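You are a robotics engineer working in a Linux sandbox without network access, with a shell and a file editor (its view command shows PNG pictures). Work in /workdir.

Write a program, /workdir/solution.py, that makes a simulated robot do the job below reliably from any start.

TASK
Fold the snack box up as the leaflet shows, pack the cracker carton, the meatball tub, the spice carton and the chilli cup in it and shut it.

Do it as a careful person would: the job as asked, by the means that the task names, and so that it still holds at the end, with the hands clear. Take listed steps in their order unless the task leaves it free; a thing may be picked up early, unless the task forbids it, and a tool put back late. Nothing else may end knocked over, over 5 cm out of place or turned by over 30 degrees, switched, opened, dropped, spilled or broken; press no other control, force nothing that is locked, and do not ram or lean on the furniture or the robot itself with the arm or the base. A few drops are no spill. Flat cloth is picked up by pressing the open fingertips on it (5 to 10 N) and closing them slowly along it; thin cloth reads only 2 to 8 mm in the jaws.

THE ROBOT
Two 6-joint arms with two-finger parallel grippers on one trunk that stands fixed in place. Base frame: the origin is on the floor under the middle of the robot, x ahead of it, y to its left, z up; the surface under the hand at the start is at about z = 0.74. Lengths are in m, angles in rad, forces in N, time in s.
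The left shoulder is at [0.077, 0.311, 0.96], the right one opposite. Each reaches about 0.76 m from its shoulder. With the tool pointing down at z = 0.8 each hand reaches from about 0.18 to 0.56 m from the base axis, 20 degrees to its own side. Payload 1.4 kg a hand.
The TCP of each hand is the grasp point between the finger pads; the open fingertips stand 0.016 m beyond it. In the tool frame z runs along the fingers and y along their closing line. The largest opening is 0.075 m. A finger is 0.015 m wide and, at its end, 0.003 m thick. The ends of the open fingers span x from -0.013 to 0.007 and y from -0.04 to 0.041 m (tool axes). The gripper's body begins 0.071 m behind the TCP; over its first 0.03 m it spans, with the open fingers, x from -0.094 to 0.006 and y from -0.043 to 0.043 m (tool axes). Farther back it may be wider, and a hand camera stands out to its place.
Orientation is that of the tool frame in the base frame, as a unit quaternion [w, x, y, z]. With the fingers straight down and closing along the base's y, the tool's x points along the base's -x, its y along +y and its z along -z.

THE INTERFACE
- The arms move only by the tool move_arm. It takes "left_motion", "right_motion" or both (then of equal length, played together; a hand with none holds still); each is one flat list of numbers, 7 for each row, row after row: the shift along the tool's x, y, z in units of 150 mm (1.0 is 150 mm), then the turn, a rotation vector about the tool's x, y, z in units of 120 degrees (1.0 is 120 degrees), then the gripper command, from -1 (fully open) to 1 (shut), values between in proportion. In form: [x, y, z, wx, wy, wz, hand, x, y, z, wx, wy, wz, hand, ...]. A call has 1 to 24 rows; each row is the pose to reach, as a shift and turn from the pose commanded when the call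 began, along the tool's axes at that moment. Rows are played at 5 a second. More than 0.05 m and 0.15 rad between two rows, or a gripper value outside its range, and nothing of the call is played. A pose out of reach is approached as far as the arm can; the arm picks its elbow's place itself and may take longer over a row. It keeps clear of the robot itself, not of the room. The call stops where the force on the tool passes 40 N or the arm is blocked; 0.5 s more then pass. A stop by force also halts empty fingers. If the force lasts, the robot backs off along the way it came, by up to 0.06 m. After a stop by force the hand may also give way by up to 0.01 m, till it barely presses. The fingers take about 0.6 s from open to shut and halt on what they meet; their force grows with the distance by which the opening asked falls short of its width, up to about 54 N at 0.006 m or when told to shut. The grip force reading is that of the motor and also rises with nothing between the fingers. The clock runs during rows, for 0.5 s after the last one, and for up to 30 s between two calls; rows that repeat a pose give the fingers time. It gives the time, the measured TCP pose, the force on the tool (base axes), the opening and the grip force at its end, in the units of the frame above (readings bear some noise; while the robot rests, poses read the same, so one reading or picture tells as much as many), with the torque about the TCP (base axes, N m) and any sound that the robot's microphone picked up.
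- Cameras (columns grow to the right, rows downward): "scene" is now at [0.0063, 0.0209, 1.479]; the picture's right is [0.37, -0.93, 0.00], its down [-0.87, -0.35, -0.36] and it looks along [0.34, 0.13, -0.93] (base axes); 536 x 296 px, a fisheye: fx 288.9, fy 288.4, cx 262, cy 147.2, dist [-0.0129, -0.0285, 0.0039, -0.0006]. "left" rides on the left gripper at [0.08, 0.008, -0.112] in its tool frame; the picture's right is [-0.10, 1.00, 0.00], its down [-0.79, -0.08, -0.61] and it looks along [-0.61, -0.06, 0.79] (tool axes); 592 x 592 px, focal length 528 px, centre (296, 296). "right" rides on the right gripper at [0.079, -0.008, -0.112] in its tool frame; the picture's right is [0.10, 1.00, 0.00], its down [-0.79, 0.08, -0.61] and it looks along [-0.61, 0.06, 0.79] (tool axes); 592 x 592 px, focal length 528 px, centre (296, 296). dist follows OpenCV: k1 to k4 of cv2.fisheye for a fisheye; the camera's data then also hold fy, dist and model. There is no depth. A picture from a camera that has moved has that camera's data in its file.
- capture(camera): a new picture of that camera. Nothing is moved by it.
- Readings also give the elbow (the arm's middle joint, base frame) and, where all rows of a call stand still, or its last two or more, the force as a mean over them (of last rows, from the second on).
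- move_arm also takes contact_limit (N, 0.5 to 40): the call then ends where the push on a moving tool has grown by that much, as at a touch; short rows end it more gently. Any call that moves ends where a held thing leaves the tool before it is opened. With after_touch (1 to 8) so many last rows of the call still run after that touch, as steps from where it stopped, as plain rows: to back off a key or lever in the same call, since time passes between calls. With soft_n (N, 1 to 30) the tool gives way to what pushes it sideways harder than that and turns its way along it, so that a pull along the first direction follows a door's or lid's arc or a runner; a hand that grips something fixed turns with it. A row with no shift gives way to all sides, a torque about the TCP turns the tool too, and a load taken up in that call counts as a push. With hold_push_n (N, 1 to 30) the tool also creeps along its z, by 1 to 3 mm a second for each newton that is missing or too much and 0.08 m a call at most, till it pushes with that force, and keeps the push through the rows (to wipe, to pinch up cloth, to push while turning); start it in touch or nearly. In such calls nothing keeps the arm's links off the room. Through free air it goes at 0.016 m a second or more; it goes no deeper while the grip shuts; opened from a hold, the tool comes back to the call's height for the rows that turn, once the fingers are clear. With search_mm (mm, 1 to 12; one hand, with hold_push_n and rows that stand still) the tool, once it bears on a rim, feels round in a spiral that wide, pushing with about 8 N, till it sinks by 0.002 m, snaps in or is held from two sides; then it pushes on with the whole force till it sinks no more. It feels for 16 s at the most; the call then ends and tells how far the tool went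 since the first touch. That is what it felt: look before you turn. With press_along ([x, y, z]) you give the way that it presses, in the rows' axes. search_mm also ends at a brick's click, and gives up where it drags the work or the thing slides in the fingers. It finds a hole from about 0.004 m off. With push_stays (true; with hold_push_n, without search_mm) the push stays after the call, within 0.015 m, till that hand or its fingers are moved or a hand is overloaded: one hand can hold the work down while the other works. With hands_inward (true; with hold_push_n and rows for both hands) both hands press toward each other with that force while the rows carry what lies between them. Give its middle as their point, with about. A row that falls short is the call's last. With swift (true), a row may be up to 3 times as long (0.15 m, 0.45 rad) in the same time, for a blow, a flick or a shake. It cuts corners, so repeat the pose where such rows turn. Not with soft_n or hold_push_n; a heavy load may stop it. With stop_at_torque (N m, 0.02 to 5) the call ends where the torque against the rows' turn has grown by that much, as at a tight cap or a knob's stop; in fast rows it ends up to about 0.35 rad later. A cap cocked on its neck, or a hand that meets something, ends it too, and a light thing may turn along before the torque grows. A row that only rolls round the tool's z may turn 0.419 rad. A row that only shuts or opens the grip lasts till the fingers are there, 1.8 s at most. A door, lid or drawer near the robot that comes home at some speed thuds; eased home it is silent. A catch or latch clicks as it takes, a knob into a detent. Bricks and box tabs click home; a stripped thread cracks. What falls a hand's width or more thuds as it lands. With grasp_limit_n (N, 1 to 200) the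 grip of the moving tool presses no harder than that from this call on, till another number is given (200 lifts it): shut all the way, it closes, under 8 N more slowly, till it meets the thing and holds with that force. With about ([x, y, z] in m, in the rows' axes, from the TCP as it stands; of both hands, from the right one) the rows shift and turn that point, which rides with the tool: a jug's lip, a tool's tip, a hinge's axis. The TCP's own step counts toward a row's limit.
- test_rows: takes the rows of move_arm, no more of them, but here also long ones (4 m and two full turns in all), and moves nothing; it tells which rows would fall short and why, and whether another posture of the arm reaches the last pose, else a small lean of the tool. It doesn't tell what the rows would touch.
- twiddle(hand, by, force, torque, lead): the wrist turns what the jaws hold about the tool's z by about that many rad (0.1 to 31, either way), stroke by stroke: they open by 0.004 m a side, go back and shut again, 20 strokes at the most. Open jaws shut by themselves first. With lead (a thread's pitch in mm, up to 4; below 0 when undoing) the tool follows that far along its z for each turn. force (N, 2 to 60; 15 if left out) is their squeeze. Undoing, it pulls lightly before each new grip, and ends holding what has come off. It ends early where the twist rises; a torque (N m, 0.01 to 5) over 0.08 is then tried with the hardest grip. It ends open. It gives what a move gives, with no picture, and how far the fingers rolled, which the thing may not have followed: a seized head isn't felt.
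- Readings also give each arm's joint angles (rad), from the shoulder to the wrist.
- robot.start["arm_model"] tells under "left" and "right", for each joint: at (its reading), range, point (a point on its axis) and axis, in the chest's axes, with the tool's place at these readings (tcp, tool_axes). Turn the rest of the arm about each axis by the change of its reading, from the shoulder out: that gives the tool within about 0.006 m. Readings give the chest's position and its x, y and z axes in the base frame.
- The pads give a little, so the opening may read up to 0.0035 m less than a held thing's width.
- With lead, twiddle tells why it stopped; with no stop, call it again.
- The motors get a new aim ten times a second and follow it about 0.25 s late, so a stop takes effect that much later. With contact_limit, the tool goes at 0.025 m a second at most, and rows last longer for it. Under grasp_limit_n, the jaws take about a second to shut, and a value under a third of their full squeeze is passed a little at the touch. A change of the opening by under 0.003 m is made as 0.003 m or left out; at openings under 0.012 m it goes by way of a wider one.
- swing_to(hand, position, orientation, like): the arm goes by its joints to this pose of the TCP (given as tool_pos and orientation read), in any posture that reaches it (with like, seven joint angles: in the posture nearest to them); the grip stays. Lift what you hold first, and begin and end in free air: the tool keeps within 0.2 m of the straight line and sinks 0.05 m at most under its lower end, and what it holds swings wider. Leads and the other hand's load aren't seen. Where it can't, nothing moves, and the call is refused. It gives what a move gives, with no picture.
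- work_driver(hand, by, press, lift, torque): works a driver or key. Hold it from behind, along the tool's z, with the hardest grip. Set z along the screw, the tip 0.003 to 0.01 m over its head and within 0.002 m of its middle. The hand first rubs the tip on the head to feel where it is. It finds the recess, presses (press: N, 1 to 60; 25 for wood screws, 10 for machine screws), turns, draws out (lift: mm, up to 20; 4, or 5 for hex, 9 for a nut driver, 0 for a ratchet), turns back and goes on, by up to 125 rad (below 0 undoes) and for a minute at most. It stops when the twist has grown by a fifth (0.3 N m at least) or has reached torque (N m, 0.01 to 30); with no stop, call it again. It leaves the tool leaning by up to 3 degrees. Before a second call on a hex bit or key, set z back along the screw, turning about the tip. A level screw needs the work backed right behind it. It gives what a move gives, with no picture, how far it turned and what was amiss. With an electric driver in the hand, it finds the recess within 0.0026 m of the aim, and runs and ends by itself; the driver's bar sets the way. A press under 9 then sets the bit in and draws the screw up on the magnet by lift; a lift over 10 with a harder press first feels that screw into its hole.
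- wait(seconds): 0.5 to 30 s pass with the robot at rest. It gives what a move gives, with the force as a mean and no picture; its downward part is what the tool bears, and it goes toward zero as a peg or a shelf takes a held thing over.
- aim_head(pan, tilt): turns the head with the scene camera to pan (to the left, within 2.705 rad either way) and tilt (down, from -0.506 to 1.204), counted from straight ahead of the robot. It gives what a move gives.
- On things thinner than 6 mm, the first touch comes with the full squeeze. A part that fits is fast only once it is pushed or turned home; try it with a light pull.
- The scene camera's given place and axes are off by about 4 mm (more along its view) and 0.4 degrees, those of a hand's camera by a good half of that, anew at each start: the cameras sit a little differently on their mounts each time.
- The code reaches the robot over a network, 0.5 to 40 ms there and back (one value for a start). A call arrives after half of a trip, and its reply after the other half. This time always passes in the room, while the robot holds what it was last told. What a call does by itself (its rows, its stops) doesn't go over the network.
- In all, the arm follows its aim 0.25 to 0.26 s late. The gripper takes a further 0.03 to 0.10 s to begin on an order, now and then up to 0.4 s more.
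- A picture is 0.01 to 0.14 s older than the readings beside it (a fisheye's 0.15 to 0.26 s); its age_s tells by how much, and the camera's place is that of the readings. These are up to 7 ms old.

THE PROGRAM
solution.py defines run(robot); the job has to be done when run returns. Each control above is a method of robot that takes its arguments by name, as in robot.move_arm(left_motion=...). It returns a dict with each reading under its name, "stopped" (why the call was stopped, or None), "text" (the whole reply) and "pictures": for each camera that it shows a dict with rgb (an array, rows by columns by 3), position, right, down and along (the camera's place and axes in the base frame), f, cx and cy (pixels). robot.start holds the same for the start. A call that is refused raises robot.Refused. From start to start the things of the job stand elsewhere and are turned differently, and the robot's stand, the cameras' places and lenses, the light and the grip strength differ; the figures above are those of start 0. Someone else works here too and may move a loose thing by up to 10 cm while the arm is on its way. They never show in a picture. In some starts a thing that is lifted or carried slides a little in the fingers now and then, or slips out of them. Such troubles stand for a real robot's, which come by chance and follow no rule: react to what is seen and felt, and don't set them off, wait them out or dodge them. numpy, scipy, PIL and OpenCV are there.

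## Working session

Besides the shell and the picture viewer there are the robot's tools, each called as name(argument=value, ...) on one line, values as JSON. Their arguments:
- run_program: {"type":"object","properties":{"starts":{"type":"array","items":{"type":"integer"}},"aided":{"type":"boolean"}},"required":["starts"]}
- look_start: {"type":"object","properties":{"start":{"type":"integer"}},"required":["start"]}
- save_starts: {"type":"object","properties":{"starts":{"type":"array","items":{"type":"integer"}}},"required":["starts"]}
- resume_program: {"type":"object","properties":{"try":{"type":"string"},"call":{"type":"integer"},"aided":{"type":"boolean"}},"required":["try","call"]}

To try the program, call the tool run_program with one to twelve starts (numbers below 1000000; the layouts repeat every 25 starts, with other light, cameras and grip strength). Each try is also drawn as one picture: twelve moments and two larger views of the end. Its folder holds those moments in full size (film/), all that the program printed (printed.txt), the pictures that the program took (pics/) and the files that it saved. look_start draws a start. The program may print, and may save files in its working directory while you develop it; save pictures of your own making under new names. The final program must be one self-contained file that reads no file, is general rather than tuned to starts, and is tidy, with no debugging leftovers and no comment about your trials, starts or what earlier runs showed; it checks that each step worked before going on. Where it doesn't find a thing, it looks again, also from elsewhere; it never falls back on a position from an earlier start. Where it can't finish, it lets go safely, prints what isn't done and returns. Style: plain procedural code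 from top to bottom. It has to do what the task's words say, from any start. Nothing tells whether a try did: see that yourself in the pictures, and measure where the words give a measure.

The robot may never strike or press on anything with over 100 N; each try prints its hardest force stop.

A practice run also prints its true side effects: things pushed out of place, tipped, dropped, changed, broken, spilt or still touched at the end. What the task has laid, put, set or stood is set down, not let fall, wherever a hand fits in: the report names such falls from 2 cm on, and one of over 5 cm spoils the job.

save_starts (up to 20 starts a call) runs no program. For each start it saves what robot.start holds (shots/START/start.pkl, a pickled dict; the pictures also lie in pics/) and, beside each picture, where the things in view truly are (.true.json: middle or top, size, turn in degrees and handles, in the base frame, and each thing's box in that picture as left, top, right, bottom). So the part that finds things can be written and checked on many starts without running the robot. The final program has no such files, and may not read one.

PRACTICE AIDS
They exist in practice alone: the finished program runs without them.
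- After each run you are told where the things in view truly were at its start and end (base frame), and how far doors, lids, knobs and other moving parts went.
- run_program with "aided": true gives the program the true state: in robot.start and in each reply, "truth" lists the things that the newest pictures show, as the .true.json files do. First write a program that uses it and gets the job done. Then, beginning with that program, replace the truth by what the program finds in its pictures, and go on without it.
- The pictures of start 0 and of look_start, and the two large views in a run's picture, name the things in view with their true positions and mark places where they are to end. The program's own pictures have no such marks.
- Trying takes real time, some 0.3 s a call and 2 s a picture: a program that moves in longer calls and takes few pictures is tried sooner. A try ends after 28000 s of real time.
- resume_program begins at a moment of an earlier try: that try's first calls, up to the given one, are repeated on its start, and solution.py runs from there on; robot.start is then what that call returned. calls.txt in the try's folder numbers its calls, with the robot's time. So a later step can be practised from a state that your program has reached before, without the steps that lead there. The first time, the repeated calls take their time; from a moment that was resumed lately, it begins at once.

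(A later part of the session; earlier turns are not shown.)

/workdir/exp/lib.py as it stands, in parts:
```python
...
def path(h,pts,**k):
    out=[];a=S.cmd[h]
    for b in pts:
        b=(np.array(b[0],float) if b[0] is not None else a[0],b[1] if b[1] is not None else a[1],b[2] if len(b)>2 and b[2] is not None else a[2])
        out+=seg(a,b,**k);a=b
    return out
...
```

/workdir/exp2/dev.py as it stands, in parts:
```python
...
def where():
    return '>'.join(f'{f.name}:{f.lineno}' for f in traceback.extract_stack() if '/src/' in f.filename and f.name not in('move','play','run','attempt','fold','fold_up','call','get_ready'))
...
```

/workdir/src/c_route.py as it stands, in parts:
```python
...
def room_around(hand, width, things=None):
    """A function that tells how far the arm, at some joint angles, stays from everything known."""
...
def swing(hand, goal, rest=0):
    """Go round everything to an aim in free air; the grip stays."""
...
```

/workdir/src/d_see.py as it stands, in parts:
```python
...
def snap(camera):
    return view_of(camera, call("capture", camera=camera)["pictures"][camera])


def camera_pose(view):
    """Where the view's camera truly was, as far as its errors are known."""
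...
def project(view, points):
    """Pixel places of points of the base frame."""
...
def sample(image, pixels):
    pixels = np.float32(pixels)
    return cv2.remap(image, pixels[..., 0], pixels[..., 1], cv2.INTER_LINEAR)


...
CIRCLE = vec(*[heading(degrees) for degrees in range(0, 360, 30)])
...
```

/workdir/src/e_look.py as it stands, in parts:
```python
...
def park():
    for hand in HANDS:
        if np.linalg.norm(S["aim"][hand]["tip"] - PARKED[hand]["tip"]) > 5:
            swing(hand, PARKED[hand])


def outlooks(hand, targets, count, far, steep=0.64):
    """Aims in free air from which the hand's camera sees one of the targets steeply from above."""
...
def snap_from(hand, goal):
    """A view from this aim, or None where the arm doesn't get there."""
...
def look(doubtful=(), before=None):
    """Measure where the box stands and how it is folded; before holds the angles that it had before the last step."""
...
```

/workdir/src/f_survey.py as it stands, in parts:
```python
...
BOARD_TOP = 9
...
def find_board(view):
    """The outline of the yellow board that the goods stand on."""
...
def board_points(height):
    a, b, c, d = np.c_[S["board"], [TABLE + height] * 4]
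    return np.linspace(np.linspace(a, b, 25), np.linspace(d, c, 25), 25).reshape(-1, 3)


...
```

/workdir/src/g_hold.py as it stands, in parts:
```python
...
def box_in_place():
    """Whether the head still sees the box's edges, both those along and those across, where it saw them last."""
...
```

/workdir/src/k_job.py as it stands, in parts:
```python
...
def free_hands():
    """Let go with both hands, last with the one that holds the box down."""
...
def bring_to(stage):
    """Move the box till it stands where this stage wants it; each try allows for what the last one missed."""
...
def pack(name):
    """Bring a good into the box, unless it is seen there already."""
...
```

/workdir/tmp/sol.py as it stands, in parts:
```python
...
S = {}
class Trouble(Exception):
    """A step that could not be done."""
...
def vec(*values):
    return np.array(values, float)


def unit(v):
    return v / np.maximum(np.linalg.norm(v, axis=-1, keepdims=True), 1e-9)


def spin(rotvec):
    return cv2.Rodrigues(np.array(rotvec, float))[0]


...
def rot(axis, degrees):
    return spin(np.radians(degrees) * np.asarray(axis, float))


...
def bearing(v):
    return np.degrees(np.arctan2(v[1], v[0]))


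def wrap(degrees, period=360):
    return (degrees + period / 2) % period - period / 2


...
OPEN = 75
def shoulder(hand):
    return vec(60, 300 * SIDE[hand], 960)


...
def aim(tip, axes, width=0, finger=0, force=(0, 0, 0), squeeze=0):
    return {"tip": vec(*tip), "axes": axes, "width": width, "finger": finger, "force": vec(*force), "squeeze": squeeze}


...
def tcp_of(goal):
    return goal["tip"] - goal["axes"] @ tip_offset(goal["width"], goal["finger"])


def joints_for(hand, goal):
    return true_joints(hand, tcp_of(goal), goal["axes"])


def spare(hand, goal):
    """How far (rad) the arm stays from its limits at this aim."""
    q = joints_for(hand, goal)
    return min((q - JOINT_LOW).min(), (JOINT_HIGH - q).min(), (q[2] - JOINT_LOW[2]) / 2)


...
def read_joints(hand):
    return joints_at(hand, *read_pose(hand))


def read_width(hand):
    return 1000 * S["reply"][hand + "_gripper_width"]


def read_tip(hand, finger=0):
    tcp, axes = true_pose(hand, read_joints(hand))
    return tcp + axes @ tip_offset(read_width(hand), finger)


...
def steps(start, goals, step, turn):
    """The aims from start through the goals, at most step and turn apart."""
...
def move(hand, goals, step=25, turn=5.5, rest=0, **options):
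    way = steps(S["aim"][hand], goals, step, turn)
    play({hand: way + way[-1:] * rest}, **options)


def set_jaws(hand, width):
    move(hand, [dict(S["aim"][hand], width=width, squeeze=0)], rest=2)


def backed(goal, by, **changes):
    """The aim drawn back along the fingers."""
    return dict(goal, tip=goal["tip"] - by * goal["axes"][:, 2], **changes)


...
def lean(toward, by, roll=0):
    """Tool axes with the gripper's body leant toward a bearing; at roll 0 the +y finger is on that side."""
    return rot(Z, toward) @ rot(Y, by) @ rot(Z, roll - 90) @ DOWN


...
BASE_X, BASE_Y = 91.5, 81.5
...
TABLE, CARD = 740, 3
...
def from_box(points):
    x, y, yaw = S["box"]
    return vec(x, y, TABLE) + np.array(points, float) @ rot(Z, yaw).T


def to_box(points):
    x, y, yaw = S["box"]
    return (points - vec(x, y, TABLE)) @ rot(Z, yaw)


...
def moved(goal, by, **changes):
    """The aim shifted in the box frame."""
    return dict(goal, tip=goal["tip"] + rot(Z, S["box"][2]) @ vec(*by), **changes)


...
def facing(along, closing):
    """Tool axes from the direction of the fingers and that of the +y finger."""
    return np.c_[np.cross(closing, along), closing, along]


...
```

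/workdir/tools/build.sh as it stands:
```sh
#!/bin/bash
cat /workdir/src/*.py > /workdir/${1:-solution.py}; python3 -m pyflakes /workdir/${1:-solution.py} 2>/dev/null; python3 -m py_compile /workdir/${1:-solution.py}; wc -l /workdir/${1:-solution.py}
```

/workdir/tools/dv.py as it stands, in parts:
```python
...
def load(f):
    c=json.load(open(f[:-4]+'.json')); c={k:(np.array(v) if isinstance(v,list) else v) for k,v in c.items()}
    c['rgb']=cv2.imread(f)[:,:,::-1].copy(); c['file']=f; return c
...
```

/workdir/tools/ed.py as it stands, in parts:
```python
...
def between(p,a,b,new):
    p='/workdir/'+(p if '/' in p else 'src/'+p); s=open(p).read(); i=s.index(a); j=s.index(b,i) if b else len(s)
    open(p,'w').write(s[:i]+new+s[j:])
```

```bash
cd /workdir && sed -n '/^8[01][0-9] /,$p' runs/127_start1009/log.txt | head -120; ls runs/127_start1009 | head -50; ls runs/127_start1009/pics | tail -60
```

```text
802 sight cra 0.67 z9 t0 err [-1.8 -1.9  0.7] 
805 sight cra 0.79 z9 t0 err [ 0.6 -1.9 -0.8] 
816 sight cra 0.90 z3 t0 err [ 0.1 -2.1  0.2] in box [-39.3 -38.6]
816 t=1825 packed cracker carton
818 sight mea 0.76 z9 t0 err [ 0.  -0.9  0. ] 
821 sight mea 0.61 z9 t0 err [-0.8 -0.9  0. ] 
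833 sight mea 0.85 z3 t0 err [-1.  -2.7 -0. ] in box [ 37.3 -46.7]
833 t=1860 packed meatball tub
835 sight spi 0.83 z9 t0 err [ 1.6 -0.1 -0.8] 
838 sight spi 0.74 z9 t0 err [-0.8 -0.1  0.7] 
Trying again: the jaws did not close on the spice carton
852 t=1903 Sf=89 Sn=89 Eff=90 Efn=90 FW=89 WT=84 IW=95 Ebf=93 Ebn=91 BW=29 L=39 Wf=91 Wn=90 LF=56 box 369 -158 y4 z0 t0 | off [ 2.6 -0.4 -0.4] {'IW': 3, 'L': 3, 'LF': -11} 29s
855 sight spi 0.64 z9 t0 err [-0.4 -1.3 -0.3] 
858 sight spi 0.78 z9 t0 err [-0.4 -1.3 -0.3] 
869 sight spi 0.87 z3 t0 err [-0.1 -2.1  0.7] in box [41.4 16.9]
869 t=1937 packed spice carton
871 sight chi 0.81 z9 t0 err [ 1.4 -0.3  0. ] 
874 sight chi 0.77 z9 t0 err [-0.2  0.5  0. ] 

  >> 877 pack_goods:156>pack:142>transfer:191 stopped in row 6 (left hand): the held thing left the tool; the commanded pose is now the measured one
Trying again: the left arm stopped: stopped in row 6 (left hand): the held thing left the tool; the commanded pose is now the measured one
891 t=1988 Sf=89 Sn=89 Eff=90 Efn=90 FW=89 WT=84 IW=95 Ebf=93 Ebn=91 BW=29 L=39 Wf=91 Wn=90 LF=56 box 369 -158 y4 z0 t0 | off [ 2.5 -0.4 -0.4] {'IW': 3, 'L': -3, 'LF': 9} 31s
894 sight chi 0.79 z9 t0 err [ 0.  -1.5  0. ] 
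897 sight chi 0.76 z9 t0 err [-0.8  0.1  0. ] 

  >> 900 pack_goods:156>pack:142>transfer:191 stopped in row 10 (left hand): the held thing left the tool; the commanded pose is now the measured one
Trying again: the left arm stopped: stopped in row 10 (left hand): the held thing left the tool; the commanded pose is now the measured one
912 t=2035 Sf=89 Sn=89 Eff=90 Efn=90 FW=89 WT=84 IW=95 Ebf=93 Ebn=91 BW=29 L=39 Wf=91 Wn=90 LF=56 box 369 -158 y4 z0 t0 | off [ 3.  -1.2 -0.4] {'IW': 3, 'LF': -13} 29s
915 sight chi 0.17 z-3 t81  
917 sight chi 0.16 z-3 t81  
921 sight chi 0.25 z-3 t81  
923 sight chi 0.25 z-3 t81  
925 sight chi 0.22 z-3 t81  
927 sight chi 0.22 z-3 t81  
929 sight chi 0.19 z-3 t81  
931 sight chi 0.23 z-3 t81  
933 sight chi 0.22 z-3 t81  
935 sight chi 0.22 z-3 t81  
937 sight chi 0.19 z-3 t81  
939 sight chi 0.21 z-3 t81  
941 sight chi 0.21 z-3 t81  
943 sight chi 0.24 z-3 t81  
945 sight chi 0.20 z-3 t81  
947 sight chi 0.23 z-3 t81  
Stopped because the chilli cup is nowhere to be seen - not done: packing the goods, shutting it
END 949 t=2090 real 2898s Sf=89 Sn=89 Eff=90 Efn=90 FW=89 WT=84 IW=95 Ebf=93 Ebn=91 BW=29 L=39 Wf=91 Wn=90 LF=56 box 369 -158 y4 z0 t0
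calls.txt
film
film.png
fit059.pkl
fit142.pkl
fit169.pkl
fit185.pkl
fit217.pkl
fit245.pkl
fit271.pkl
fit297.pkl
fit329.pkl
fit345.pkl
fit417.pkl
fit445.pkl
fit466.pkl
fit491.pkl
fit512.pkl
fit531.pkl
fit557.pkl
fit577.pkl
fit607.pkl
fit633.pkl
fit652.pkl
fit681.pkl
fit706.pkl
fit730.pkl
fit750.pkl
fit778.pkl
fit798.pkl
fit852.pkl
fit891.pkl
fit912.pkl
log.pkl
log.txt
marks.pkl
pics
printed.txt
solution.py
893_left.json
893_left.png
897_scene.json
897_scene.png
904_left.json
904_left.png
906_left.json
906_left.png
909_left.json
909_left.png
919_scene.json
919_scene.png
922_right.json
922_right.png
924_right.json
924_right.png
929_left.json
929_left.png
932_left.json
932_left.png
942_scene.json
942_scene.png
944_right.json
944_right.png
946_right.json
946_right.png
950_left.json
950_left.png
952_left.json
952_left.png
954_scene.json
954_scene.png
956_left.json
956_left.png
958_left.json
958_left.png
960_left.json
960_left.png
962_left.json
962_left.png
964_left.json
964_left.png
966_left.json
966_left.png
968_left.json
968_left.png
970_left.json
970_left.png
972_left.json
972_left.png
974_left.json
974_left.png
976_left.json
976_left.png
978_left.json
978_left.png
980_left.json
980_left.png
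982_left.json
982_left.png
```

```bash
cd /workdir && cat tools/sheet.py; python3 tools/sheet.py 127_start1009 950 982 5 390; python3 - <<'E'
import pickle
L=pickle.load(open('/workdir/runs/127_start1009/log.pkl','rb'))
for n in (874,877,878,891,897,900,901,912,947):
    e=[x for x in L if x['n']==n][0]; print(n,e['name'],e['truth'].get('chilli cup'))
print(L[-1]['truth'].keys())
for k in ('cracker carton','meatball tub','spice carton'): print(L[-1]['truth'][k])
E
```

```text
"""sheet.py RUN_startS first last cols size: contact sheet of all pictures"""
import cv2,sys,glob,numpy as np,os
n=lambda f:int(os.path.basename(f).split('_')[0])
fs=[f for f in sorted(glob.glob(f'/workdir/runs/{sys.argv[1]}/pics/*.png'),key=n) if int(sys.argv[2])<=n(f)<=int(sys.argv[3])]
c,k=int(sys.argv[4]),int(sys.argv[5]); ims=[]
for f in fs:
    im=cv2.imread(f)
    if 'scene' in f: im=im[:296,180:476]
    im=cv2.resize(im,(k,k),interpolation=cv2.INTER_AREA); cv2.putText(im,str(n(f)),(4,16),0,.55,(0,255,255),2); ims.append(im)
ims+=[ims[0]*0]*(-len(ims)%c)
cv2.imwrite('/workdir/tmp/a.png',np.vstack([np.hstack(ims[i:i+c]) for i in range(0,len(ims),c)]))
874 capture {'name': 'chilli cup', 'centre': [0.425, 0.285, 0.761], 'size': [0.044, 0.044, 0.024], 'yaw': 178.0, 'tilt': 0, 'foot_top_z': [0.749, 0.773]}
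877 move_arm {'name': 'chilli cup', 'centre': [0.424, 0.271, 0.761], 'size': [0.044, 0.044, 0.024], 'yaw': -175.0, 'tilt': 0, 'foot_top_z': [0.749, 0.773]}
878 swing_to {'name': 'chilli cup', 'centre': [0.424, 0.271, 0.761], 'size': [0.044, 0.044, 0.024], 'yaw': -175.0, 'tilt': 0, 'foot_top_z': [0.749, 0.773]}
891 move_arm {'name': 'chilli cup', 'centre': [0.424, 0.271, 0.761], 'size': [0.044, 0.044, 0.024], 'yaw': -175.0, 'tilt': 0, 'foot_top_z': [0.749, 0.773]}
897 capture {'name': 'chilli cup', 'centre': [0.424, 0.271, 0.761], 'size': [0.044, 0.044, 0.024], 'yaw': -175.0, 'tilt': 0, 'foot_top_z': [0.749, 0.773]}
900 move_arm {'name': 'chilli cup', 'centre': [0.417, 0.222, 0.77], 'size': [0.044, 0.044, 0.024], 'yaw': 135.0, 'tilt': 81, 'foot_top_z': [0.737, 0.802]}
901 swing_to {'name': 'chilli cup', 'centre': [0.417, 0.222, 0.77], 'size': [0.044, 0.044, 0.024], 'yaw': 135.0, 'tilt': 81, 'foot_top_z': [0.737, 0.802]}
912 move_arm {'name': 'chilli cup', 'centre': [0.417, 0.222, 0.77], 'size': [0.044, 0.044, 0.024], 'yaw': 135.0, 'tilt': 81, 'foot_top_z': [0.737, 0.802]}
947 capture {'name': 'chilli cup', 'centre': [0.417, 0.222, 0.77], 'size': [0.044, 0.044, 0.024], 'yaw': 135.0, 'tilt': 81, 'foot_top_z': [0.737, 0.802]}
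dict_keys(['snack box', 'cracker carton', 'snack box inside', 'meatball tub', 'spice carton', 'chilli cup', 'snack box front wall', 'snack box wall top', 'snack box inner wall', 'snack box right front ear', 'snack box right side', 'snack box left front ear', 'snack box left side', 'snack box back wall', 'snack box right back ear', 'goods board', 'snack box left back ear', 'snack box right lid wing', 'snack box lid', 'snack box lid flap', 'snack box leaflet', 'snack box left lid wing', 'towel'])
{'name': 'cracker carton', 'centre': [0.335, -0.198, 0.755], 'size': [0.066, 0.044, 0.024], 'yaw': 93.0, 'tilt': 0, 'foot_top_z': [0.743, 0.767]}
{'name': 'meatball tub', 'centre': [0.413, -0.201, 0.756], 'size': [0.056, 0.056, 0.026], 'yaw': 99.0, 'tilt': 0, 'foot_top_z': [0.743, 0.769]}
{'name': 'spice carton', 'centre': [0.412, -0.137, 0.754], 'size': [0.052, 0.036, 0.022], 'yaw': 94.0, 'tilt': 0, 'foot_top_z': [0.743, 0.765]}
```

View /workdir/tmp/a.png

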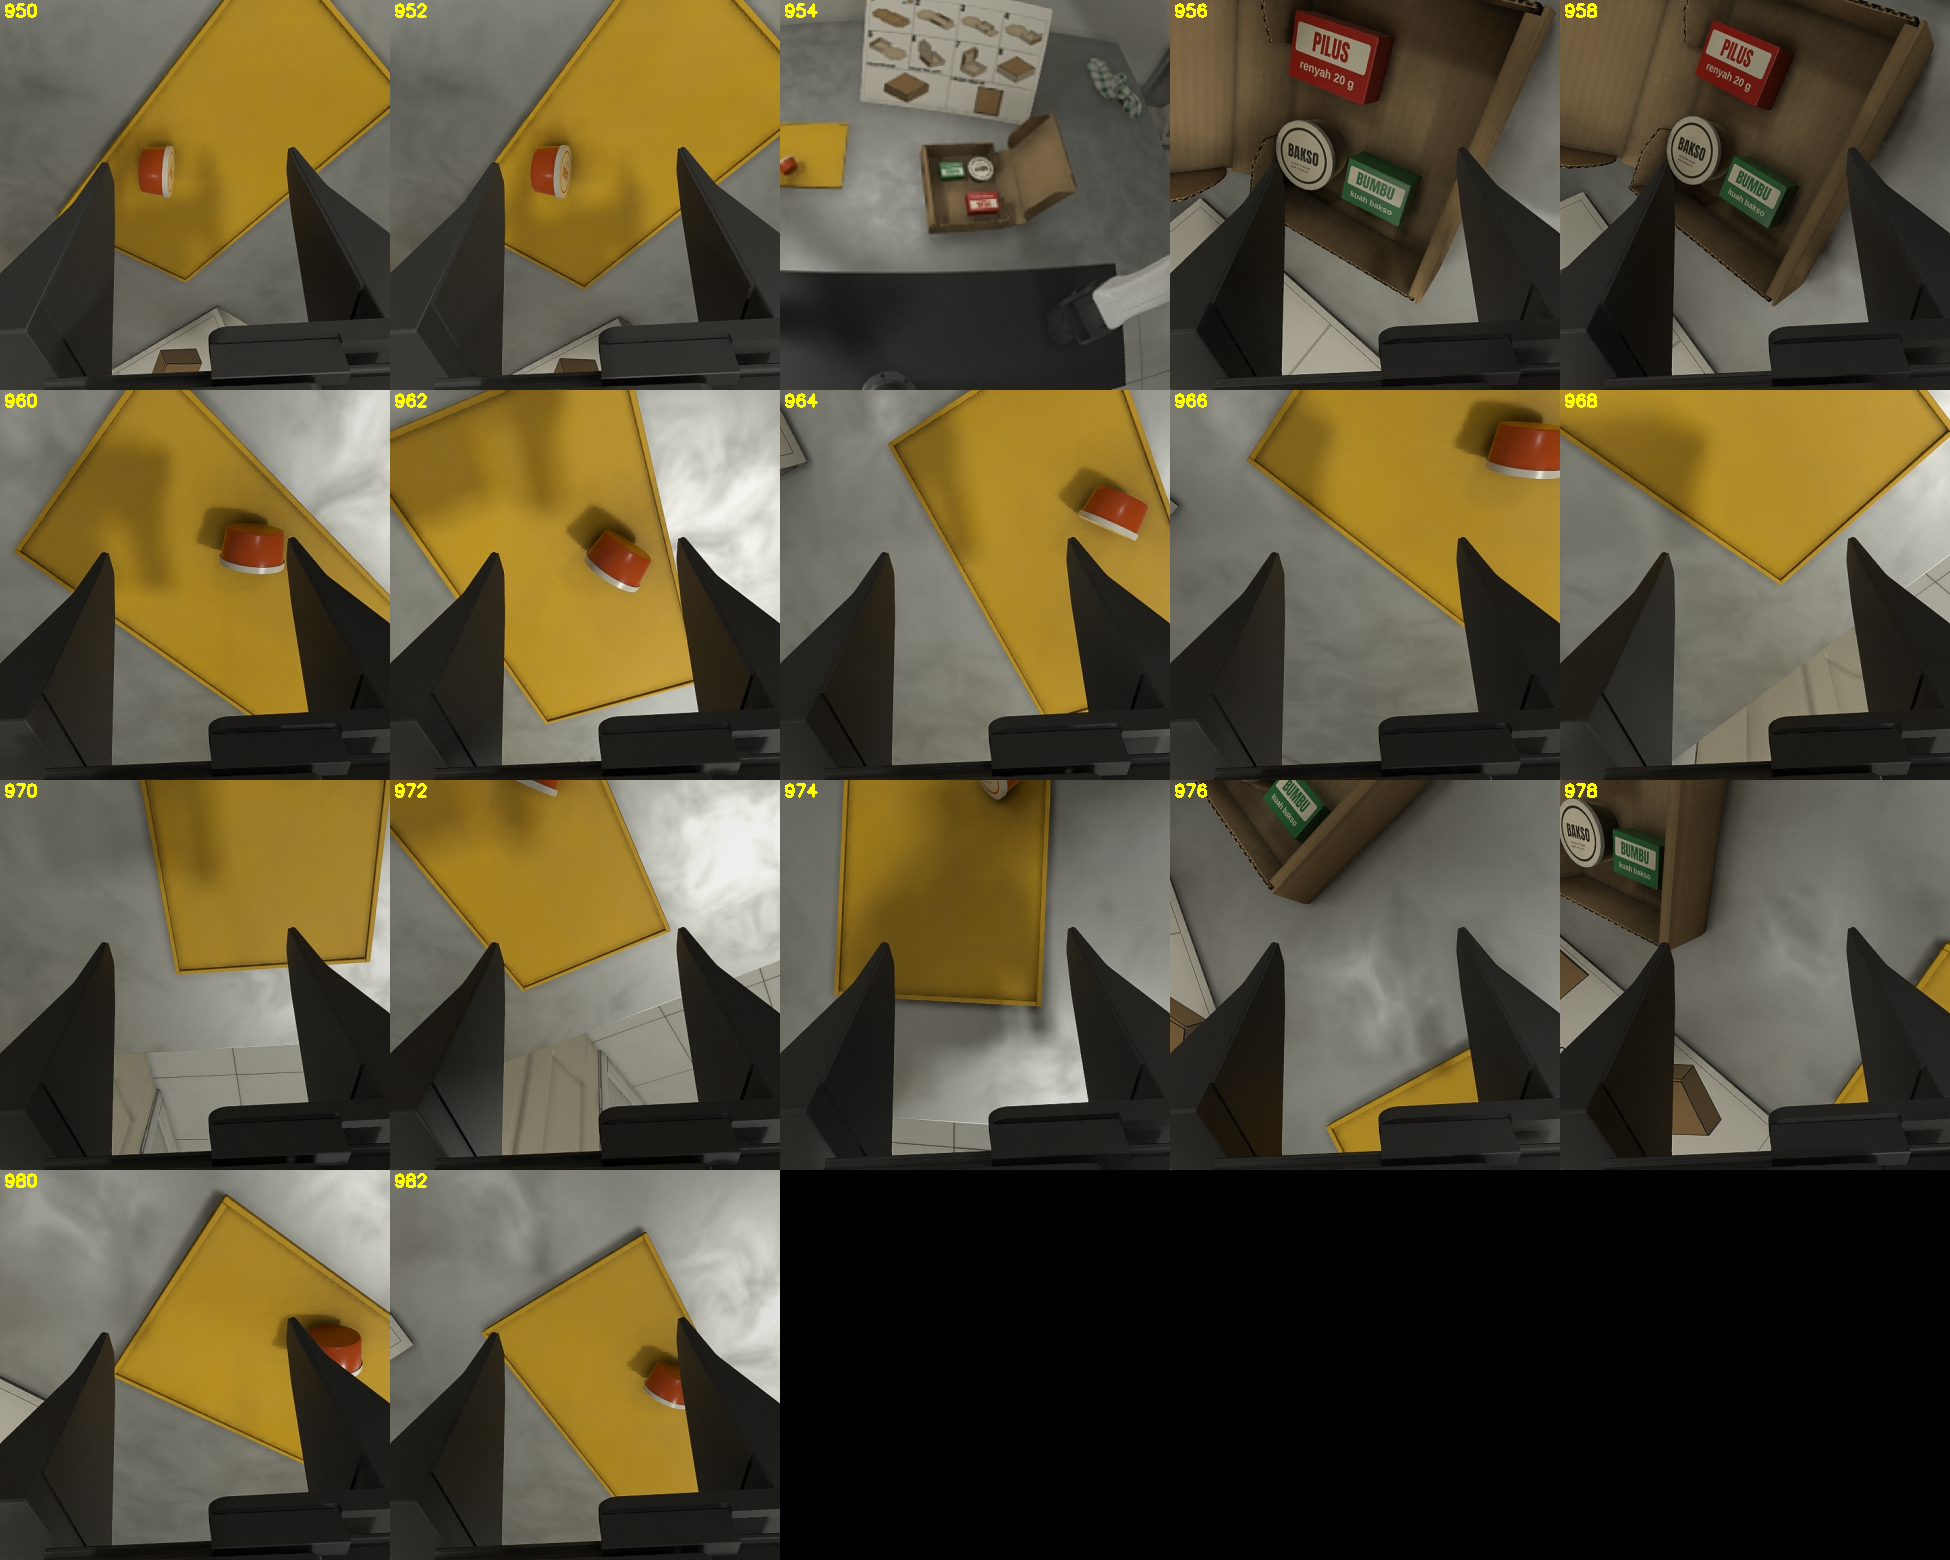

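```bash
cd /workdir
python3 - <<'E'
import pickle,numpy as np
R=pickle.load(open('tmp/ge.pkl','rb')); V=pickle.load(open('tmp/goodviews.pkl','rb'))
tr={(v[0],v[1]):v[6] for v in V}
for k,r in R:
    if k=='t' and r[5]>0.75 and r[8]<0.57: print(r[:3],'approach' if tr[r[0],r[1]] else '',np.round(r[4:],2))
E
cat exp2/grip.py; ls shots | wc -l; ls shots/3; cat shots/3/*/*scene.true.json 2>/dev/null | head -c 600
```

```text
['108_start31', 763, 'cra']  [2.5139e+02 8.5000e-01 1.4000e-01 2.5300e+00 1.9000e-01 3.3900e+00
 2.0000e-01 4.6600e+00]
['109_start14', 746, 'cra']  [2.9895e+02 8.9000e-01 1.7000e-01 7.3800e+00 5.6000e-01 3.2000e+00
 7.8000e-01 3.3000e+00]
['109_start31', 765, 'cra']  [2.8994e+02 8.5000e-01 1.5000e-01 4.3100e+00 1.6000e-01 5.6600e+00
 1.8000e-01 6.8800e+00]
['109_start31', 765, 'chi']  [3.0943e+02 8.0000e-01 2.3000e-01 1.3020e+01 2.9000e-01 1.2420e+01
 3.2000e-01 1.2420e+01]
['110_start24', 794, 'cra']  [2.7983e+02 8.7000e-01 1.6000e-01 7.8800e+00 5.6000e-01 6.6000e+00
 7.5000e-01 6.6000e+00]
['110_start37', 740, 'cra']  [2.7281e+02 8.6000e-01 1.7000e-01 1.0760e+01 5.4000e-01 6.7900e+00
 7.5000e-01 6.7900e+00]
['110_start37', 746, 'cra']  [2.5159e+02 9.1000e-01 1.5000e-01 1.0240e+01 5.6000e-01 6.7900e+00
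 7.5000e-01 6.7900e+00]
['111_start19', 808, 'cra']  [2.3069e+02 8.8000e-01 1.2000e-01 1.1310e+01 1.7000e-01 8.1600e+00
 1.6000e-01 8.1600e+00]
['111_start19', 822, 'cra']  [236.55   0.86   0.62   8.94   0.54   8.62   0.34   8.35]
['111_start26', 751, 'cra']  [2.7317e+02 8.6000e-01 8.0000e-02 7.1600e+00 3.3000e-01 8.6500e+00
 5.5000e-01 6.4500e+00]
['111_start26', 753, 'cra']  [2.9656e+02 8.9000e-01 1.0000e-01 9.7700e+00 3.5000e-01 8.6500e+00
 5.9000e-01 6.4500e+00]
['111_start26', 757, 'cra']  [2.702e+02 8.900e-01 5.000e-02 8.500e+00 4.700e-01 6.600e+00 6.800e-01
 6.600e+00]
['111_start26', 759, 'cra']  [2.5201e+02 9.1000e-01 9.0000e-02 9.7700e+00 3.6000e-01 7.2400e+00
 6.1000e-01 7.2400e+00]
['111_start26', 832, 'cra']  [2.8282e+02 8.8000e-01 1.2000e-01 7.5900e+00 3.6000e-01 4.3100e+00
 5.8000e-01 4.3100e+00]
['111_start29', 807, 'cra']  [2.7856e+02 8.6000e-01 2.5000e-01 4.0000e+00 5.6000e-01 2.2600e+00
 7.1000e-01 1.7900e+00]
['111_start44', 735, 'cra']  [2.7607e+02 8.9000e-01 1.7000e-01 9.7700e+00 5.2000e-01 1.0240e+01
 6.2000e-01 1.0240e+01]
import dev,os
from dev import *
MODES=[(70,6)]
def body():
    for k in range(99):
        try: os.mkdir('/workdir/tmp/mode/%d'%k); break
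        except OSError: pass
    sq,limit=MODES[k%len(MODES)]; print('mode',k,sq,limit)
    g=dev; rng=np.random.default_rng(k)
    g.survey(); g.learn_hands(6); g.find_goods()
    for block in range(4):
        name='cracker carton'
        g.locate(name)
        pick, put, packed = plan_transfer(name)
        span, place, closing = pick["width"], S["goods"][name], pick["axes"][:, 1]
        wide=min(OPEN, span + 18)
        set_jaws("left", wide)
        swing("left", moved(backed(pick, 50), 12 * Z, width=wide), rest=3)
        seen = g.sight(snap("left"), name, place, 20, 0.4)
        if seen is None: continue
        pick["tip"] += closing * (closing[:2] @ (seen - place)[:2])
        move("left", [moved(pick, z * Z, width=wide) for z in (30, 0)], step=10, rest=1)
        print('span',span,end=' ')
        for i in range(14):
            move("left", [dict(pick,squeeze=min(sq,span) if sq<20 else span)], rest=11, grasp_limit_n=limit)
            print('%.1f(%.0f)'%(read_width("left"),S['reply']['left_grasp_force']),end=' ')
            move("left", [dict(pick,width=min(OPEN,wide+rng.uniform(-3,3)),squeeze=0)], rest=3)
        print()
        move("left", [moved(pick, 45 * Z, width=wide)], step=14, grasp_limit_n=50)
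def run(robot): dev.go(robot,body=body,cheat=False)
25
pics
start.pkl
{"time_s": 0.0, "things": [{"name": "snack box", "centre": [0.348, -0.163, 0.741], "size": [0.183, 0.163, 0.003], "yaw": -177.0, "tilt": 0, "foot_top_z": [0.74, 0.743], "box": [243, 89, 317, 159]}, {"name": "cracker carton", "centre": [0.586, 0.137, 0.761], "size": [0.066, 0.044, 0.024], "yaw": -99.0, "tilt": 0, "foot_top_z": [0.749, 0.773], "box": [153, 70, 176, 88]}, {"name": "snack box inside", "top": [0.348, -0.165, 0.743], "size": [0.156, 0.126], "yaw": -177.0}, {"name": "meatball tub", "centre": [0.393, 0.229, 0.762], "size": [0.056, 0.056, 0.026], "yaw": -99.0, "tilt": 0, "foot_top_z": 
```

```bash
cd /workdir && cp src/i_pack.py tmp/i_pack_127.py && cp src/k_job.py tmp/k_job_127.py && grep -n -A14 "def board_points" src/*.py && grep -n -A22 "def find_board" src/*.py && grep -n -A4 "def moved" src/*.py && grep -n "^TABLE\|^BOARD_TOP\|^CARD\|BASE_X, " src/*.py | head; cat tools/ed.py
```

```text
src/f_survey.py:54:def board_points(height):
src/f_survey.py-55-    a, b, c, d = np.c_[S["board"], [TABLE + height] * 4]
src/f_survey.py-56-    return np.linspace(np.linspace(a, b, 25), np.linspace(d, c, 25), 25).reshape(-1, 3)
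src/f_survey.py-57-
src/f_survey.py-58-
src/f_survey.py-59-def survey():
src/f_survey.py-60-    """With the arms out of the way, find the blank, the leaflet, the board and the table's edge."""
src/f_survey.py-61-    S["box"], S["angles"] = TOP_GRID.mean((0, 1)), dict.fromkeys(CREASES, 0.0)
src/f_survey.py-62-    park()
src/f_survey.py-63-    for pan, tilt in ((0, 1.12), (-0.25, 1.18), (0.25, 1.05)):
src/f_survey.py-64-        call("aim_head", pan=pan, tilt=tilt)
src/f_survey.py-65-        view = snap("scene")
src/f_survey.py-66-        S["box"], _, share = search_box(view, range(-180, 180, 3))
src/f_survey.py-67-        if share > 0.4:
src/f_survey.py-68-            adjust([view], place_knobs(), (8, 4))
src/f_survey.py:45:def find_board(view):
src/f_survey.py-46-    """The outline of the yellow board that the goods stand on."""
src/f_survey.py-47-    yellow = top_view(view, np.uint8(board_mask(view)), BOARD_TOP)
src/f_survey.py-48-    _, labels, sizes, _ = cv2.connectedComponentsWithStats(cv2.morphologyEx(yellow, cv2.MORPH_OPEN, np.ones((2, 2))))
src/f_survey.py-49-    if len(sizes) < 2:
src/f_survey.py-50-        raise Trouble("the goods' board is not in view")
src/f_survey.py-51-    return cv2.boxPoints(cv2.minAreaRect(np.float32(TOP_GRID[labels == 1 + sizes[1:, 4].argmax(), :2])))
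src/f_survey.py-52-
src/f_survey.py-53-
src/f_survey.py-54-def board_points(height):
src/f_survey.py-55-    a, b, c, d = np.c_[S["board"], [TABLE + height] * 4]
src/f_survey.py-56-    return np.linspace(np.linspace(a, b, 25), np.linspace(d, c, 25), 25).reshape(-1, 3)
src/f_survey.py-57-
src/f_survey.py-58-
src/f_survey.py-59-def survey():
src/f_survey.py-60-    """With the arms out of the way, find the blank, the leaflet, the board and the table's edge."""
src/f_survey.py-61-    S["box"], S["angles"] = TOP_GRID.mean((0, 1)), dict.fromkeys(CREASES, 0.0)
src/f_survey.py-62-    park()
src/f_survey.py-63-    for pan, tilt in ((0, 1.12), (-0.25, 1.18), (0.25, 1.05)):
src/f_survey.py-64-        call("aim_head", pan=pan, tilt=tilt)
src/f_survey.py-65-        view = snap("scene")
src/f_survey.py-66-        S["box"], _, share = search_box(view, range(-180, 180, 3))
src/f_survey.py-67-        if share > 0.4:
src/b_box.py:106:def moved(goal, by, **changes):
src/b_box.py-107-    """The aim shifted in the box frame."""
src/b_box.py-108-    return dict(goal, tip=goal["tip"] + rot(Z, S["box"][2]) @ vec(*by), **changes)
src/b_box.py-109-
src/b_box.py-110-
src/b_box.py:5:BASE_X, BASE_Y = 91.5, 81.5
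src/b_box.py:8:TABLE, CARD = 740, 3
src/b_box.py:18:        "base": (None, (0, 0), (0, 1), mirrored([(BASE_X, BASE_Y), (BASE_X, -BASE_Y)])),
src/b_box.py:23:        "back wall": ("base", (0, -BASE_Y), (0, -1), mirrored([(BASE_X, -BASE_Y), (BASE_X, -WALL_Y)])),
src/b_box.py:29:                (" side", "base", (BASE_X, 0), (1, 0),
src/b_box.py:30:                 [(BASE_X, EAR_Y), (140.4, EAR_Y), (140.4, -EAR_Y), (BASE_X, -EAR_Y)]),
src/f_survey.py:6:BOARD_TOP = 9
src/i_pack.py:62:    if (abs(to_box(vec(*place[:2], TABLE))[:2]) < (BASE_X, BASE_Y)).all():
def sub(p,*pairs):
    p='/workdir/'+(p if '/' in p else 'src/'+p); s=open(p).read()
    for a,b in pairs:
        assert s.count(a)==1,(p,a,s.count(a)); s=s.replace(a,b)
    open(p,'w').write(s)
def between(p,a,b,new):
    p='/workdir/'+(p if '/' in p else 'src/'+p); s=open(p).read(); i=s.index(a); j=s.index(b,i) if b else len(s)
    open(p,'w').write(s[:i]+new+s[j:])
```

```bash
cd /workdir && cat > src/i_pack.py <<'E'


# ------------------------------------------------------------------ seeing the goods

# name: length, width, height, the colour that it is printed with and its place in the box
GOODS = {"cracker carton": (66, 44, 24, (165, 50, 55), (-40, -37)), "meatball tub": (56, 56, 26, (55, 55, 55), (36, -41)),
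         "spice carton": (52, 36, 22, (45, 125, 85), (40, 21)), "chilli cup": (44, 44, 24, (195, 95, 70), (-38, 25))}
CREAM = (200, 196, 185)
SHEEN = 45  # that the lamps add to a glossy top in a close view
WORKTOP = (500, 80), 400  # the middle of the area in which the head searches for the goods, and how far it reaches


def is_round(name):
    return GOODS[name][0] == GOODS[name][1]


def likeness(name, flat, step, blur, sheen):
    """A picture of a good's top on a dark ground, the part of it that is to be compared, and the top alone.

    flat turns shifts in the picture into shifts along and across the top.
    """
    length, width, _, ink, _ = GOODS[name]
    half = int((np.hypot(length, width * (not is_round(name))) / 2 / np.linalg.norm(flat, -2) + 6) / step)
    grid = step * (np.moveaxis(np.mgrid[:4 * half + 2, :4 * half + 2], 0, -1) / 2 - half - 0.25) @ flat
    u, v = 2 * abs(grid[..., 0]) / length, 2 * grid[..., 1] / width
    if is_round(name):
        beyond, writing = (np.hypot(u, v) - 1) * width / 2, np.hypot(u, v) < 0.64
        inked = np.select([abs(np.hypot(u, v) - 0.815) < 0.04, np.hypot(u, v) < 0.5], [1, 0.22])
    else:
        beyond, writing = np.maximum((u - 1) * length, (abs(v) - 1) * width) / 2, (u < 0.55) & (abs(v - 0.32) < 0.25)
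        inked = np.select([writing, (u < 0.9) & (abs(v - 0.32) < 0.42), (u < 0.7) & (abs(v + 0.5) < 0.13)], [0.5, 0, 0.7], 1)
    colours = np.where(beyond[..., None] < 0, CREAM + inked[..., None] * (vec(*ink) - CREAM) + sheen, 70)
    return [cv2.resize(np.float32(image), None, fx=0.5, fy=0.5, interpolation=cv2.INTER_AREA)
            for image in (cv2.GaussianBlur(colours, (0, 0), 2 * blur / step), (beyond < 2 * blur) & ~writing, beyond < -blur)]


def toward_camera(view, point):
    return unit(camera_pose(view)[0] - point)


def match_top(view, name, top, reach, faces):
    """Seek the middle of a good's top level with a point and within reach of it; faces are the axes that the top may have.

    Gives for each of them how much the view looks like it at the best place, and that place.
    """
    blur = max(1.15, 0.9 * np.linalg.norm(top - camera_pose(view)[0]) / view["lens"]["f"])
    ray, (step, sheen) = toward_camera(view, top), (2, 0) if view["camera"] == "scene" else (0.8, SHEEN)
    flats = [(np.eye(3) - np.outer(face[:, 2], ray) / max(0.2, face[:, 2] @ ray)) @ face for face in faces]
    pictures = [likeness(name, flat[:2, :2], step, blur, sheen) for flat in flats]
    count = int(reach / step) + max(len(alone) for _, _, alone in pictures) // 2
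    pixels = project(view, top + step * np.moveaxis(np.mgrid[-count:count + 1, -count:count + 1, :1], 0, -1)[:, :, 0])
    image, clear = cv2.GaussianBlur(sample(view["rgb"], pixels) + 3, (0, 0), 1 / step), np.float32(sample(view["clear"], pixels))

    def pattern(rgb):
        return rgb[..., 2] / cv2.GaussianBlur(rgb[..., 1] + rgb[..., 2], (0, 0), 4 * blur / step) - 0.5

    def mean(plane, weights):
        return cv2.matchTemplate(plane, weights / weights.sum(), cv2.TM_CCORR)

    seen, scores, places = pattern(image), [], []
    for face, (colours, compared, alone) in zip(faces, pictures):
        wanted = pattern(colours) - np.average(pattern(colours), weights=compared)
        spreads = (mean(seen**2, compared) - mean(seen, compared)**2 + 3e-4) * np.average(wanted**2, weights=compared)
        score = cv2.matchTemplate(seen, wanted * compared, cv2.TM_CCORR) / compared.sum() / np.sqrt(spreads)
        tint = np.log([mean(image[..., i], alone) / np.average(colours[..., i], weights=alone) for i in range(3)])
        score -= np.maximum(0, np.ptp(tint, axis=0) - 0.15) + 2 * np.maximum(0, 0.85 - mean(clear, alone))
        scores.append(score.max() * (face[:, 2] @ ray > 0.3))
        places.append(top + step * vec(*vec(*np.unravel_index(score.argmax(), score.shape)) + len(alone) // 2 - count, 0))
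    return np.array(scores), np.array(places)


def match_good(view, name, middle, reach, floor, yaws):
    """The place (x, y, yaw) within reach of the middle at which the view looks most like a good on this floor, and how much."""
    top, yaws = vec(*middle[:2], TABLE + floor + GOODS[name][2]), yaws[:1] if is_round(name) else yaws
    scores, places = match_top(view, name, top, reach, [rot(Z, yaw) for yaw in yaws])
    return vec(*places[scores.argmax(), :2], yaws[scores.argmax()]), scores.max()


def floor_at(place):
    if (abs(to_box(vec(*place[:2], TABLE))[:2]) < (BASE_X, BASE_Y)).all():
        return CARD
    return BOARD_TOP * (cv2.pointPolygonTest(S["board"], tuple(place[:2]), False) > 0)


def sight(view, name, near, reach, least=0.57):
    """The place of an upright good in a hand's view, or None where it is not within reach of this place."""
    place = match_good(view, name, near, reach, floor_at(near), range(0, 360, 10))[0]
    place, score = match_good(view, name, place, 12, floor_at(place), place[2] + np.arange(-7.5, 8, 1.5))
    return place if score > least else None


def find_goods(lost=None):
    """See from the head roughly where the board is, and the goods that are not packed or are lost."""
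    park()
    view = snap("scene")
    S["board"] = find_board(view)
    S["things"]["board"] = board_points(35)
    for name in GOODS:
        if name == lost or not is_packed(name):
            S["goods"][name] = match_good(view, name, *WORKTOP, BOARD_TOP, range(0, 360, 10))[0]


def views_of(spot, count, facing=Z, least=0.8):
    """The left hand's views of a spot from about this side: the handiest, then each as far round from the others as can be."""
    here, sides = read_joints("left"), []
    goals = outlooks("left", [spot], 40, (190, 300), least * facing[2] * 0.45 + 0.44)
    goals.sort(key=lambda goal: np.linalg.norm(joints_for("left", goal) - here))
    options = [(unit(tcp_of(goal) + goal["axes"] @ S["mount"]["left"][0] - spot), goal) for goal in goals]
    options = [(side, goal) for side, goal in options if side @ facing > least]
    while options and len(sides) < count:
        side, goal = options.pop(np.argmin([max([-1] + [side @ other for other in sides]) for side, _ in options]))
        view = snap_from("left", goal)
        if view:
            sides.append(side)
            yield view


def locate(name):
    """Measure with the left hand's camera where a good stands upright. Tells whether it does, about where it was seen last."""
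    near = S["goods"][name]
    for view in views_of(vec(*near[:2], TABLE + 30), 3):
        place = sight(view, name, near, 110)
        if place is not None:
            S["goods"][name] = place
            return True
    return False


def good_points(name):
    """Points round a good's sides, in the base frame."""
    (length, width, height, _, _), place = GOODS[name], S["goods"][name]
    outline = CIRCLE if is_round(name) else np.clip(1.5 * np.vstack([CIRCLE, CIRCLE @ rot(Z, 15)]), -1, 1)
    outline = (outline * vec(length, width, 0) / 2) @ rot(Z, place[2]).T + vec(*place[:2], TABLE + floor_at(place))
    return np.vstack([outline + level * height * Z for level in (0.4, 1)])


def is_packed(name):
    """Whether the good stands in the box, clear of where the wings and the flap go in."""
    points = to_box(good_points(name))[:, :2] if name in S["goods"] else np.inf
    return bool(np.all((points > vec(-81, -76)) & (points < vec(81, 57))))


# ------------------------------------------------------------------ seeking a good that may have fallen


def lying(name):
    """The axes that a good's top may have, upright, leaning or on its side, in groups that lie equally high."""
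    if is_round(name):
        return [[np.eye(3)]] + [[rot(Z, toward) @ rot(Y, tilt) for toward in range(0, 360, 15)] for tilt in (30, 60, 85)]
    slopes = [np.eye(3)] + [rot(Y, tilt) @ rot(Z, quarter) for tilt in (45, 90) for quarter in range(0, 360, 90)]
    return [[rot(Z, toward) @ slope for toward in range(0, 360, 12)] for slope in slopes]


def glimpse(view, name, near):
    """How much a view looks like the good, lying in any way near this place, and the middle and the axes of its top."""
    results = []
    for faces in lying(name):
        top = vec(*near[:2], TABLE + floor_at(near) + abs(faces[0][2]) @ (GOODS[name][:3] * vec(0.5, 0.5, 1)))
        faces = [face for face in faces if face[:, 2] @ toward_camera(view, top) > 0.3] or faces[:1]
        results += zip(*match_top(view, name, top, 110, faces), faces)
    return max(results, key=lambda result: result[0])


def fit_top(views, name, top):
    """The middle and the axes of a good's top on which at least two of the views agree, or None."""
    faces = sum(lying(name), [])
    for reach, turn in ((25, 10), (12, 6), (8, 4), (6, 2), (6, 0)):
        scores, places = map(np.array, zip(*[match_top(view, name, top, reach, faces) for view in views]))
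        best = np.maximum(scores, 0.35).sum(0).argmax()
        face, trust = faces[best], np.maximum(scores[:, best] - 0.35, 1e-3)
        rays = [toward_camera(view, place) for view, place in zip(views, places[:, best])]
        beside = np.array([share * (np.eye(3) - np.outer(ray, ray)) for share, ray in zip(trust, rays)])
        top = top + np.linalg.solve(beside.sum(0) + 1e-3 * np.eye(3), np.einsum("nij,nj->i", beside, places[:, best] - top))
        faces = [spin(np.radians(turn) * (vec(*cell) - 1)) @ face for cell in np.ndindex(3, 3, 3)]
    return (top, face) if np.sum(scores[:, best] > 0.55) > 1 else None


def places_to_search(name):
    yield S["goods"][name]
    find_goods(name)
    yield S["goods"][name]
    yield S["box"]
    yield from (S["board"] + S["board"].mean(0)) / 2
    yield from np.linspace(S["box"][:2], S["board"].mean(0), 4)[1:3]


def trace(name):
    """Seek a good from all sides, however it lies. Gives the middle and the axes of its top, or None."""
    for near in places_to_search(name):
        for view in views_of(vec(*near[:2], TABLE + 30), 5, least=0.55):
            score, top, face = glimpse(view, name, near)
            if score > 0.55:
                more = views_of(top, 3, unit(face[:, 2] + toward_camera(view, top)))
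                pose = fit_top([view, *more], name, top)
                if pose:
                    S["goods"][name] = vec(*pose[0][:2], 0)
                    return pose
    return None


# ------------------------------------------------------------------ packing

GRIP_HEIGHT = 9  # of the fingertips over a good's foot
GRIP_FORCE = 10  # what the light cartons bear


def round_good(place, toward, by, width):
    """The aim that has the jaws round a good; the gripper leans toward a bearing with its camera underneath."""
    axes, height = lean(toward, by, -90), floor_at(place) + GRIP_HEIGHT + max(0, by - 30) / 2
    return aim(vec(*place[:2], TABLE + height) + 4 * axes[:, 2] * [1, 1, 0], axes, width)


def grips(name):
    """The widths across which a good can be gripped, each with the bearings on its top that are square to the closing line."""
    length, width = GOODS[name][:2]
    return [(width, range(0, 360, 15))] if is_round(name) else [(width, (0, 180)), (length, (90, 270))]


def margins(name, width):
    """A function that is zero where an aim leaves the arm room to its limits and to all but this good, else less."""
    others = [good_points(other) for other in GOODS if other != name]
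    room = room_around("left", min(OPEN, width), [S["things"]["leaflet"], board_points(BOARD_TOP + 3), *others])
    return lambda goal: min(0, spare("left", goal) - 0.14, (room(joints_for("left", goal)) - 3) / 100)


def carrying(pick, put):
    """The way from over one place to over the other, high only near the box's walls."""
    inward, back = (shoulder("left") - pick["tip"]) * [1, 1, 0], (pick["tip"] - put["tip"]) * [1, 1, 0]
    lifted = moved(pick, (45 if np.linalg.norm(to_box(pick["tip"])[:2]) > 200 else 72) * Z)
    return [lifted, dict(lifted, tip=lifted["tip"] + unit(inward) * max(0, np.linalg.norm(inward) - 470)),
            dict(put, tip=put["tip"] + 0.45 * back + 72 * Z), moved(put, 68 * Z)]


def along_way(margin, pick, put):
    way = carrying(pick, put)
    return min(margin(goal) for goal in steps(way[0], way, 60, 20))


def plan_transfer(name):
    """The aims that pick the good up and put it down with the same lean, and the place that it then has."""
    place, target, plans = S["goods"][name], from_box([*GOODS[name][4], 0]), []
    for span, turns in grips(name):
        wide, narrow = margins(name, span + 18), margins(name, span + 8)
        for by in range(15, 50, 3):
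            picks = [(wide(goal) - abs(wrap(place[2] + turn - bearing(shoulder("left") - goal["tip"]))) / 2e4, turn, goal)
                     for turn in turns for goal in [round_good(place, place[2] + turn, by, span)]]
            puts = [(narrow(goal) - abs(toward - 90) / 2e3 * (not is_round(name)) - abs(toward - 105) / 2e4, toward, goal)
                    for toward in range(90, 136 if is_round(name) else 103, 3)
                    for goal in [round_good(target, S["box"][2] + toward, by, span)]]
            (first, turn, pick), (second, toward, put) = (max(options, key=lambda option: option[0]) for options in (picks, puts))
            packed = vec(*target[:2], S["box"][2] + toward - turn)
            plans.append((first + second + along_way(wide, pick, put) - by / 2e3 - 0.02 * (span > 60), pick, put, packed))
    return max(plans, key=lambda plan: plan[0])[1:]


def plan_righting(name, top, face):
    """The aims that pick up a good with this top and set it on a free spot of the board, as upright as the arm can."""
    (length, width, height, _, _), plans = GOODS[name], []
    others = KDTree(np.vstack([good_points(other) for other in GOODS if other != name]))
    spot = max(board_points(BOARD_TOP), key=lambda point: -abs(np.linalg.norm((point - shoulder("left"))[:2]) - 340) / 20
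               + min(60, others.query(point)[0], 10 + cv2.pointPolygonTest(S["board"], tuple(point[:2]), True)))

    def around(middle, axes, span):
        return aim(middle + 4 * axes[:, 2], axes, span)

    for span, turns in grips(name):
        margin, pairs = margins(name, span + 18), []
        picks = [(margin(goal) + margin(backed(goal, 50)) - abs(goal["axes"][2, 1]) / 20 + goal["axes"][2, 2] / -50, by, goal)
                 for turn in turns for by in range(-135, 136, 9)
                 for goal in [around(top - height / 2 * face[:, 2], face @ lean(turn, by, -90), span)]]
        puts = [(margin(goal), by, goal) for toward in range(0, 360, 30) for by in range(-36, 46, 9)
                for goal in [around(spot + 20 * Z, lean(toward, by, -90), span)]]
        for first, before, pick in sorted(picks, key=lambda option: -option[0])[:40]:
            for second, after, put in puts:
                tilt = np.radians(abs(before - after))
                rise = ((length + width - span) * np.sin(tilt) + height * abs(np.cos(tilt))) / 2
                turning = np.linalg.norm(joints_for("left", pick) - joints_for("left", put))
                pairs.append((first + second - tilt**2 / 20 - turning / 200, pick, moved(put, (rise - 18) * Z)))
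        plans += [(worth + along_way(margin, *aims), *aims) for worth, *aims in sorted(pairs, key=lambda pair: -pair[0])[:25]]
    worth, pick, put = max(plans, key=lambda plan: plan[0])
    if worth < -0.2:
        raise Trouble("the " + name + " lies where the hand can't take it")
    return pick, put


def come_over(pick):
    """Bring the open jaws in front of a good. Gives the aim that has them round it."""
    opened = dict(pick, width=min(OPEN, pick["width"] + 18))
    set_jaws("left", opened["width"])
    swing("left", moved(backed(opened, 50), 12 * Z), rest=3)
    return opened


def set_down(goal):
    """Lower the held good to this aim and let go of it."""
    move("left", [moved(goal, 12 * Z)], step=12, persist=0)
    move("left", [moved(goal, -1.5 * Z, force=-0.7 * Z)], step=4, rest=1, persist=0)
    opened = dict(goal, tip=read_tip("left"), width=min(OPEN, goal["width"] + 8), squeeze=0)
    move("left", [opened], rest=2)
    move("left", [moved(opened, 20 * Z), moved(opened, 68 * Z)], step=14)


def take_along(name, pick, put):
    """Close the jaws on a good, carry it and set it down; if it can't go there, it is put back."""
    span = pick["width"]
    pick, put = (dict(goal, squeeze=span) for goal in (pick, put))
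    move("left", [pick], rest=9, grasp_limit_n=GRIP_FORCE)
    if not -(5 if is_round(name) else 9) < read_width("left") - span < 3:
        raise Trouble("the jaws did not close on the " + name)
    try:
        move("left", carrying(pick, put), step=20, rest=2, persist=0)
        if read_width("left") < span - 10:
            raise Trouble("the " + name + " slipped out")
        if not box_in_place():
            raise Trouble("the box is not where it was")
    except Trouble:
        if read_width("left") > span - 10:
            move("left", carrying(pick, put)[1::-1], step=20, persist=0)
            set_down(pick)
        raise
    finally:
        S["goods"][name] = vec(*read_tip("left")[:2], 0)
    set_down(put)


def transfer(name):
    """Take an upright good from where it was seen to its place in the box."""
    pick, put, packed = plan_transfer(name)
    opened, place, closing = come_over(pick), S["goods"][name], pick["axes"][:, 1]
    seen = sight(snap("left"), name, place, 20, 0.4)
    if seen is None or np.linalg.norm((seen - place) * [1, 1, not is_round(name)]) > 10:
        raise Trouble("the " + name + " is not where it was")
    pick["tip"] += closing * (closing[:2] @ (seen - place)[:2])
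    move("left", [moved(opened, z * Z) for z in (30, 0)], step=10, rest=1)
    take_along(name, pick, put)
    S["goods"][name] = packed


def stand_up(name, top, face):
    """Stand a good with this top on the board, unless it is upright and rests on nothing else."""
    if face[2, 2] < 0.975 or top[2] > TABLE + floor_at(top) + GOODS[name][2] + 9:
        pick, put = plan_righting(name, top, face)
        opened = come_over(pick)
        move("left", [backed(opened, 40), opened], step=10, rest=1)
        take_along(name, pick, put)
E
python3 - <<'E'
import sys; sys.path.insert(0,'/workdir/tools')
from ed import *
between('k_job.py','def pack(name):','def shut_box','''def pack(name):
    """Bring a good into the box, unless it is seen there already; one that may have fallen in is set down anew."""
    troubled = False
    for tries in range(9):
        try:
            if troubled or not locate(name):
                pose = trace(name)
                if not pose:
                    break
                stand_up(name, *pose)
                if not locate(name):
                    continue
            if is_packed(name) and (tries > 4 or not troubled):
                return
            if tries < 8:
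                transfer(name)
            troubled = False
        except Trouble as trouble:
            print("Trying again:", trouble)
            troubled = True
            free_hands()
            look()
            bring_to("packing")
    raise Trouble("the " + name + " is not seen in the box")


def pack_goods():
    """Pack the goods one by one, then see that they all still stand as they should."""
    bring_to("packing")
    find_goods()
    for name in [*GOODS, *GOODS]:
        pack(name)
    park()


''')
E
tools/build.sh tmp/new.py; awk 'length>130' src/*.py
```

```text
2289 /workdir/tmp/new.py
```

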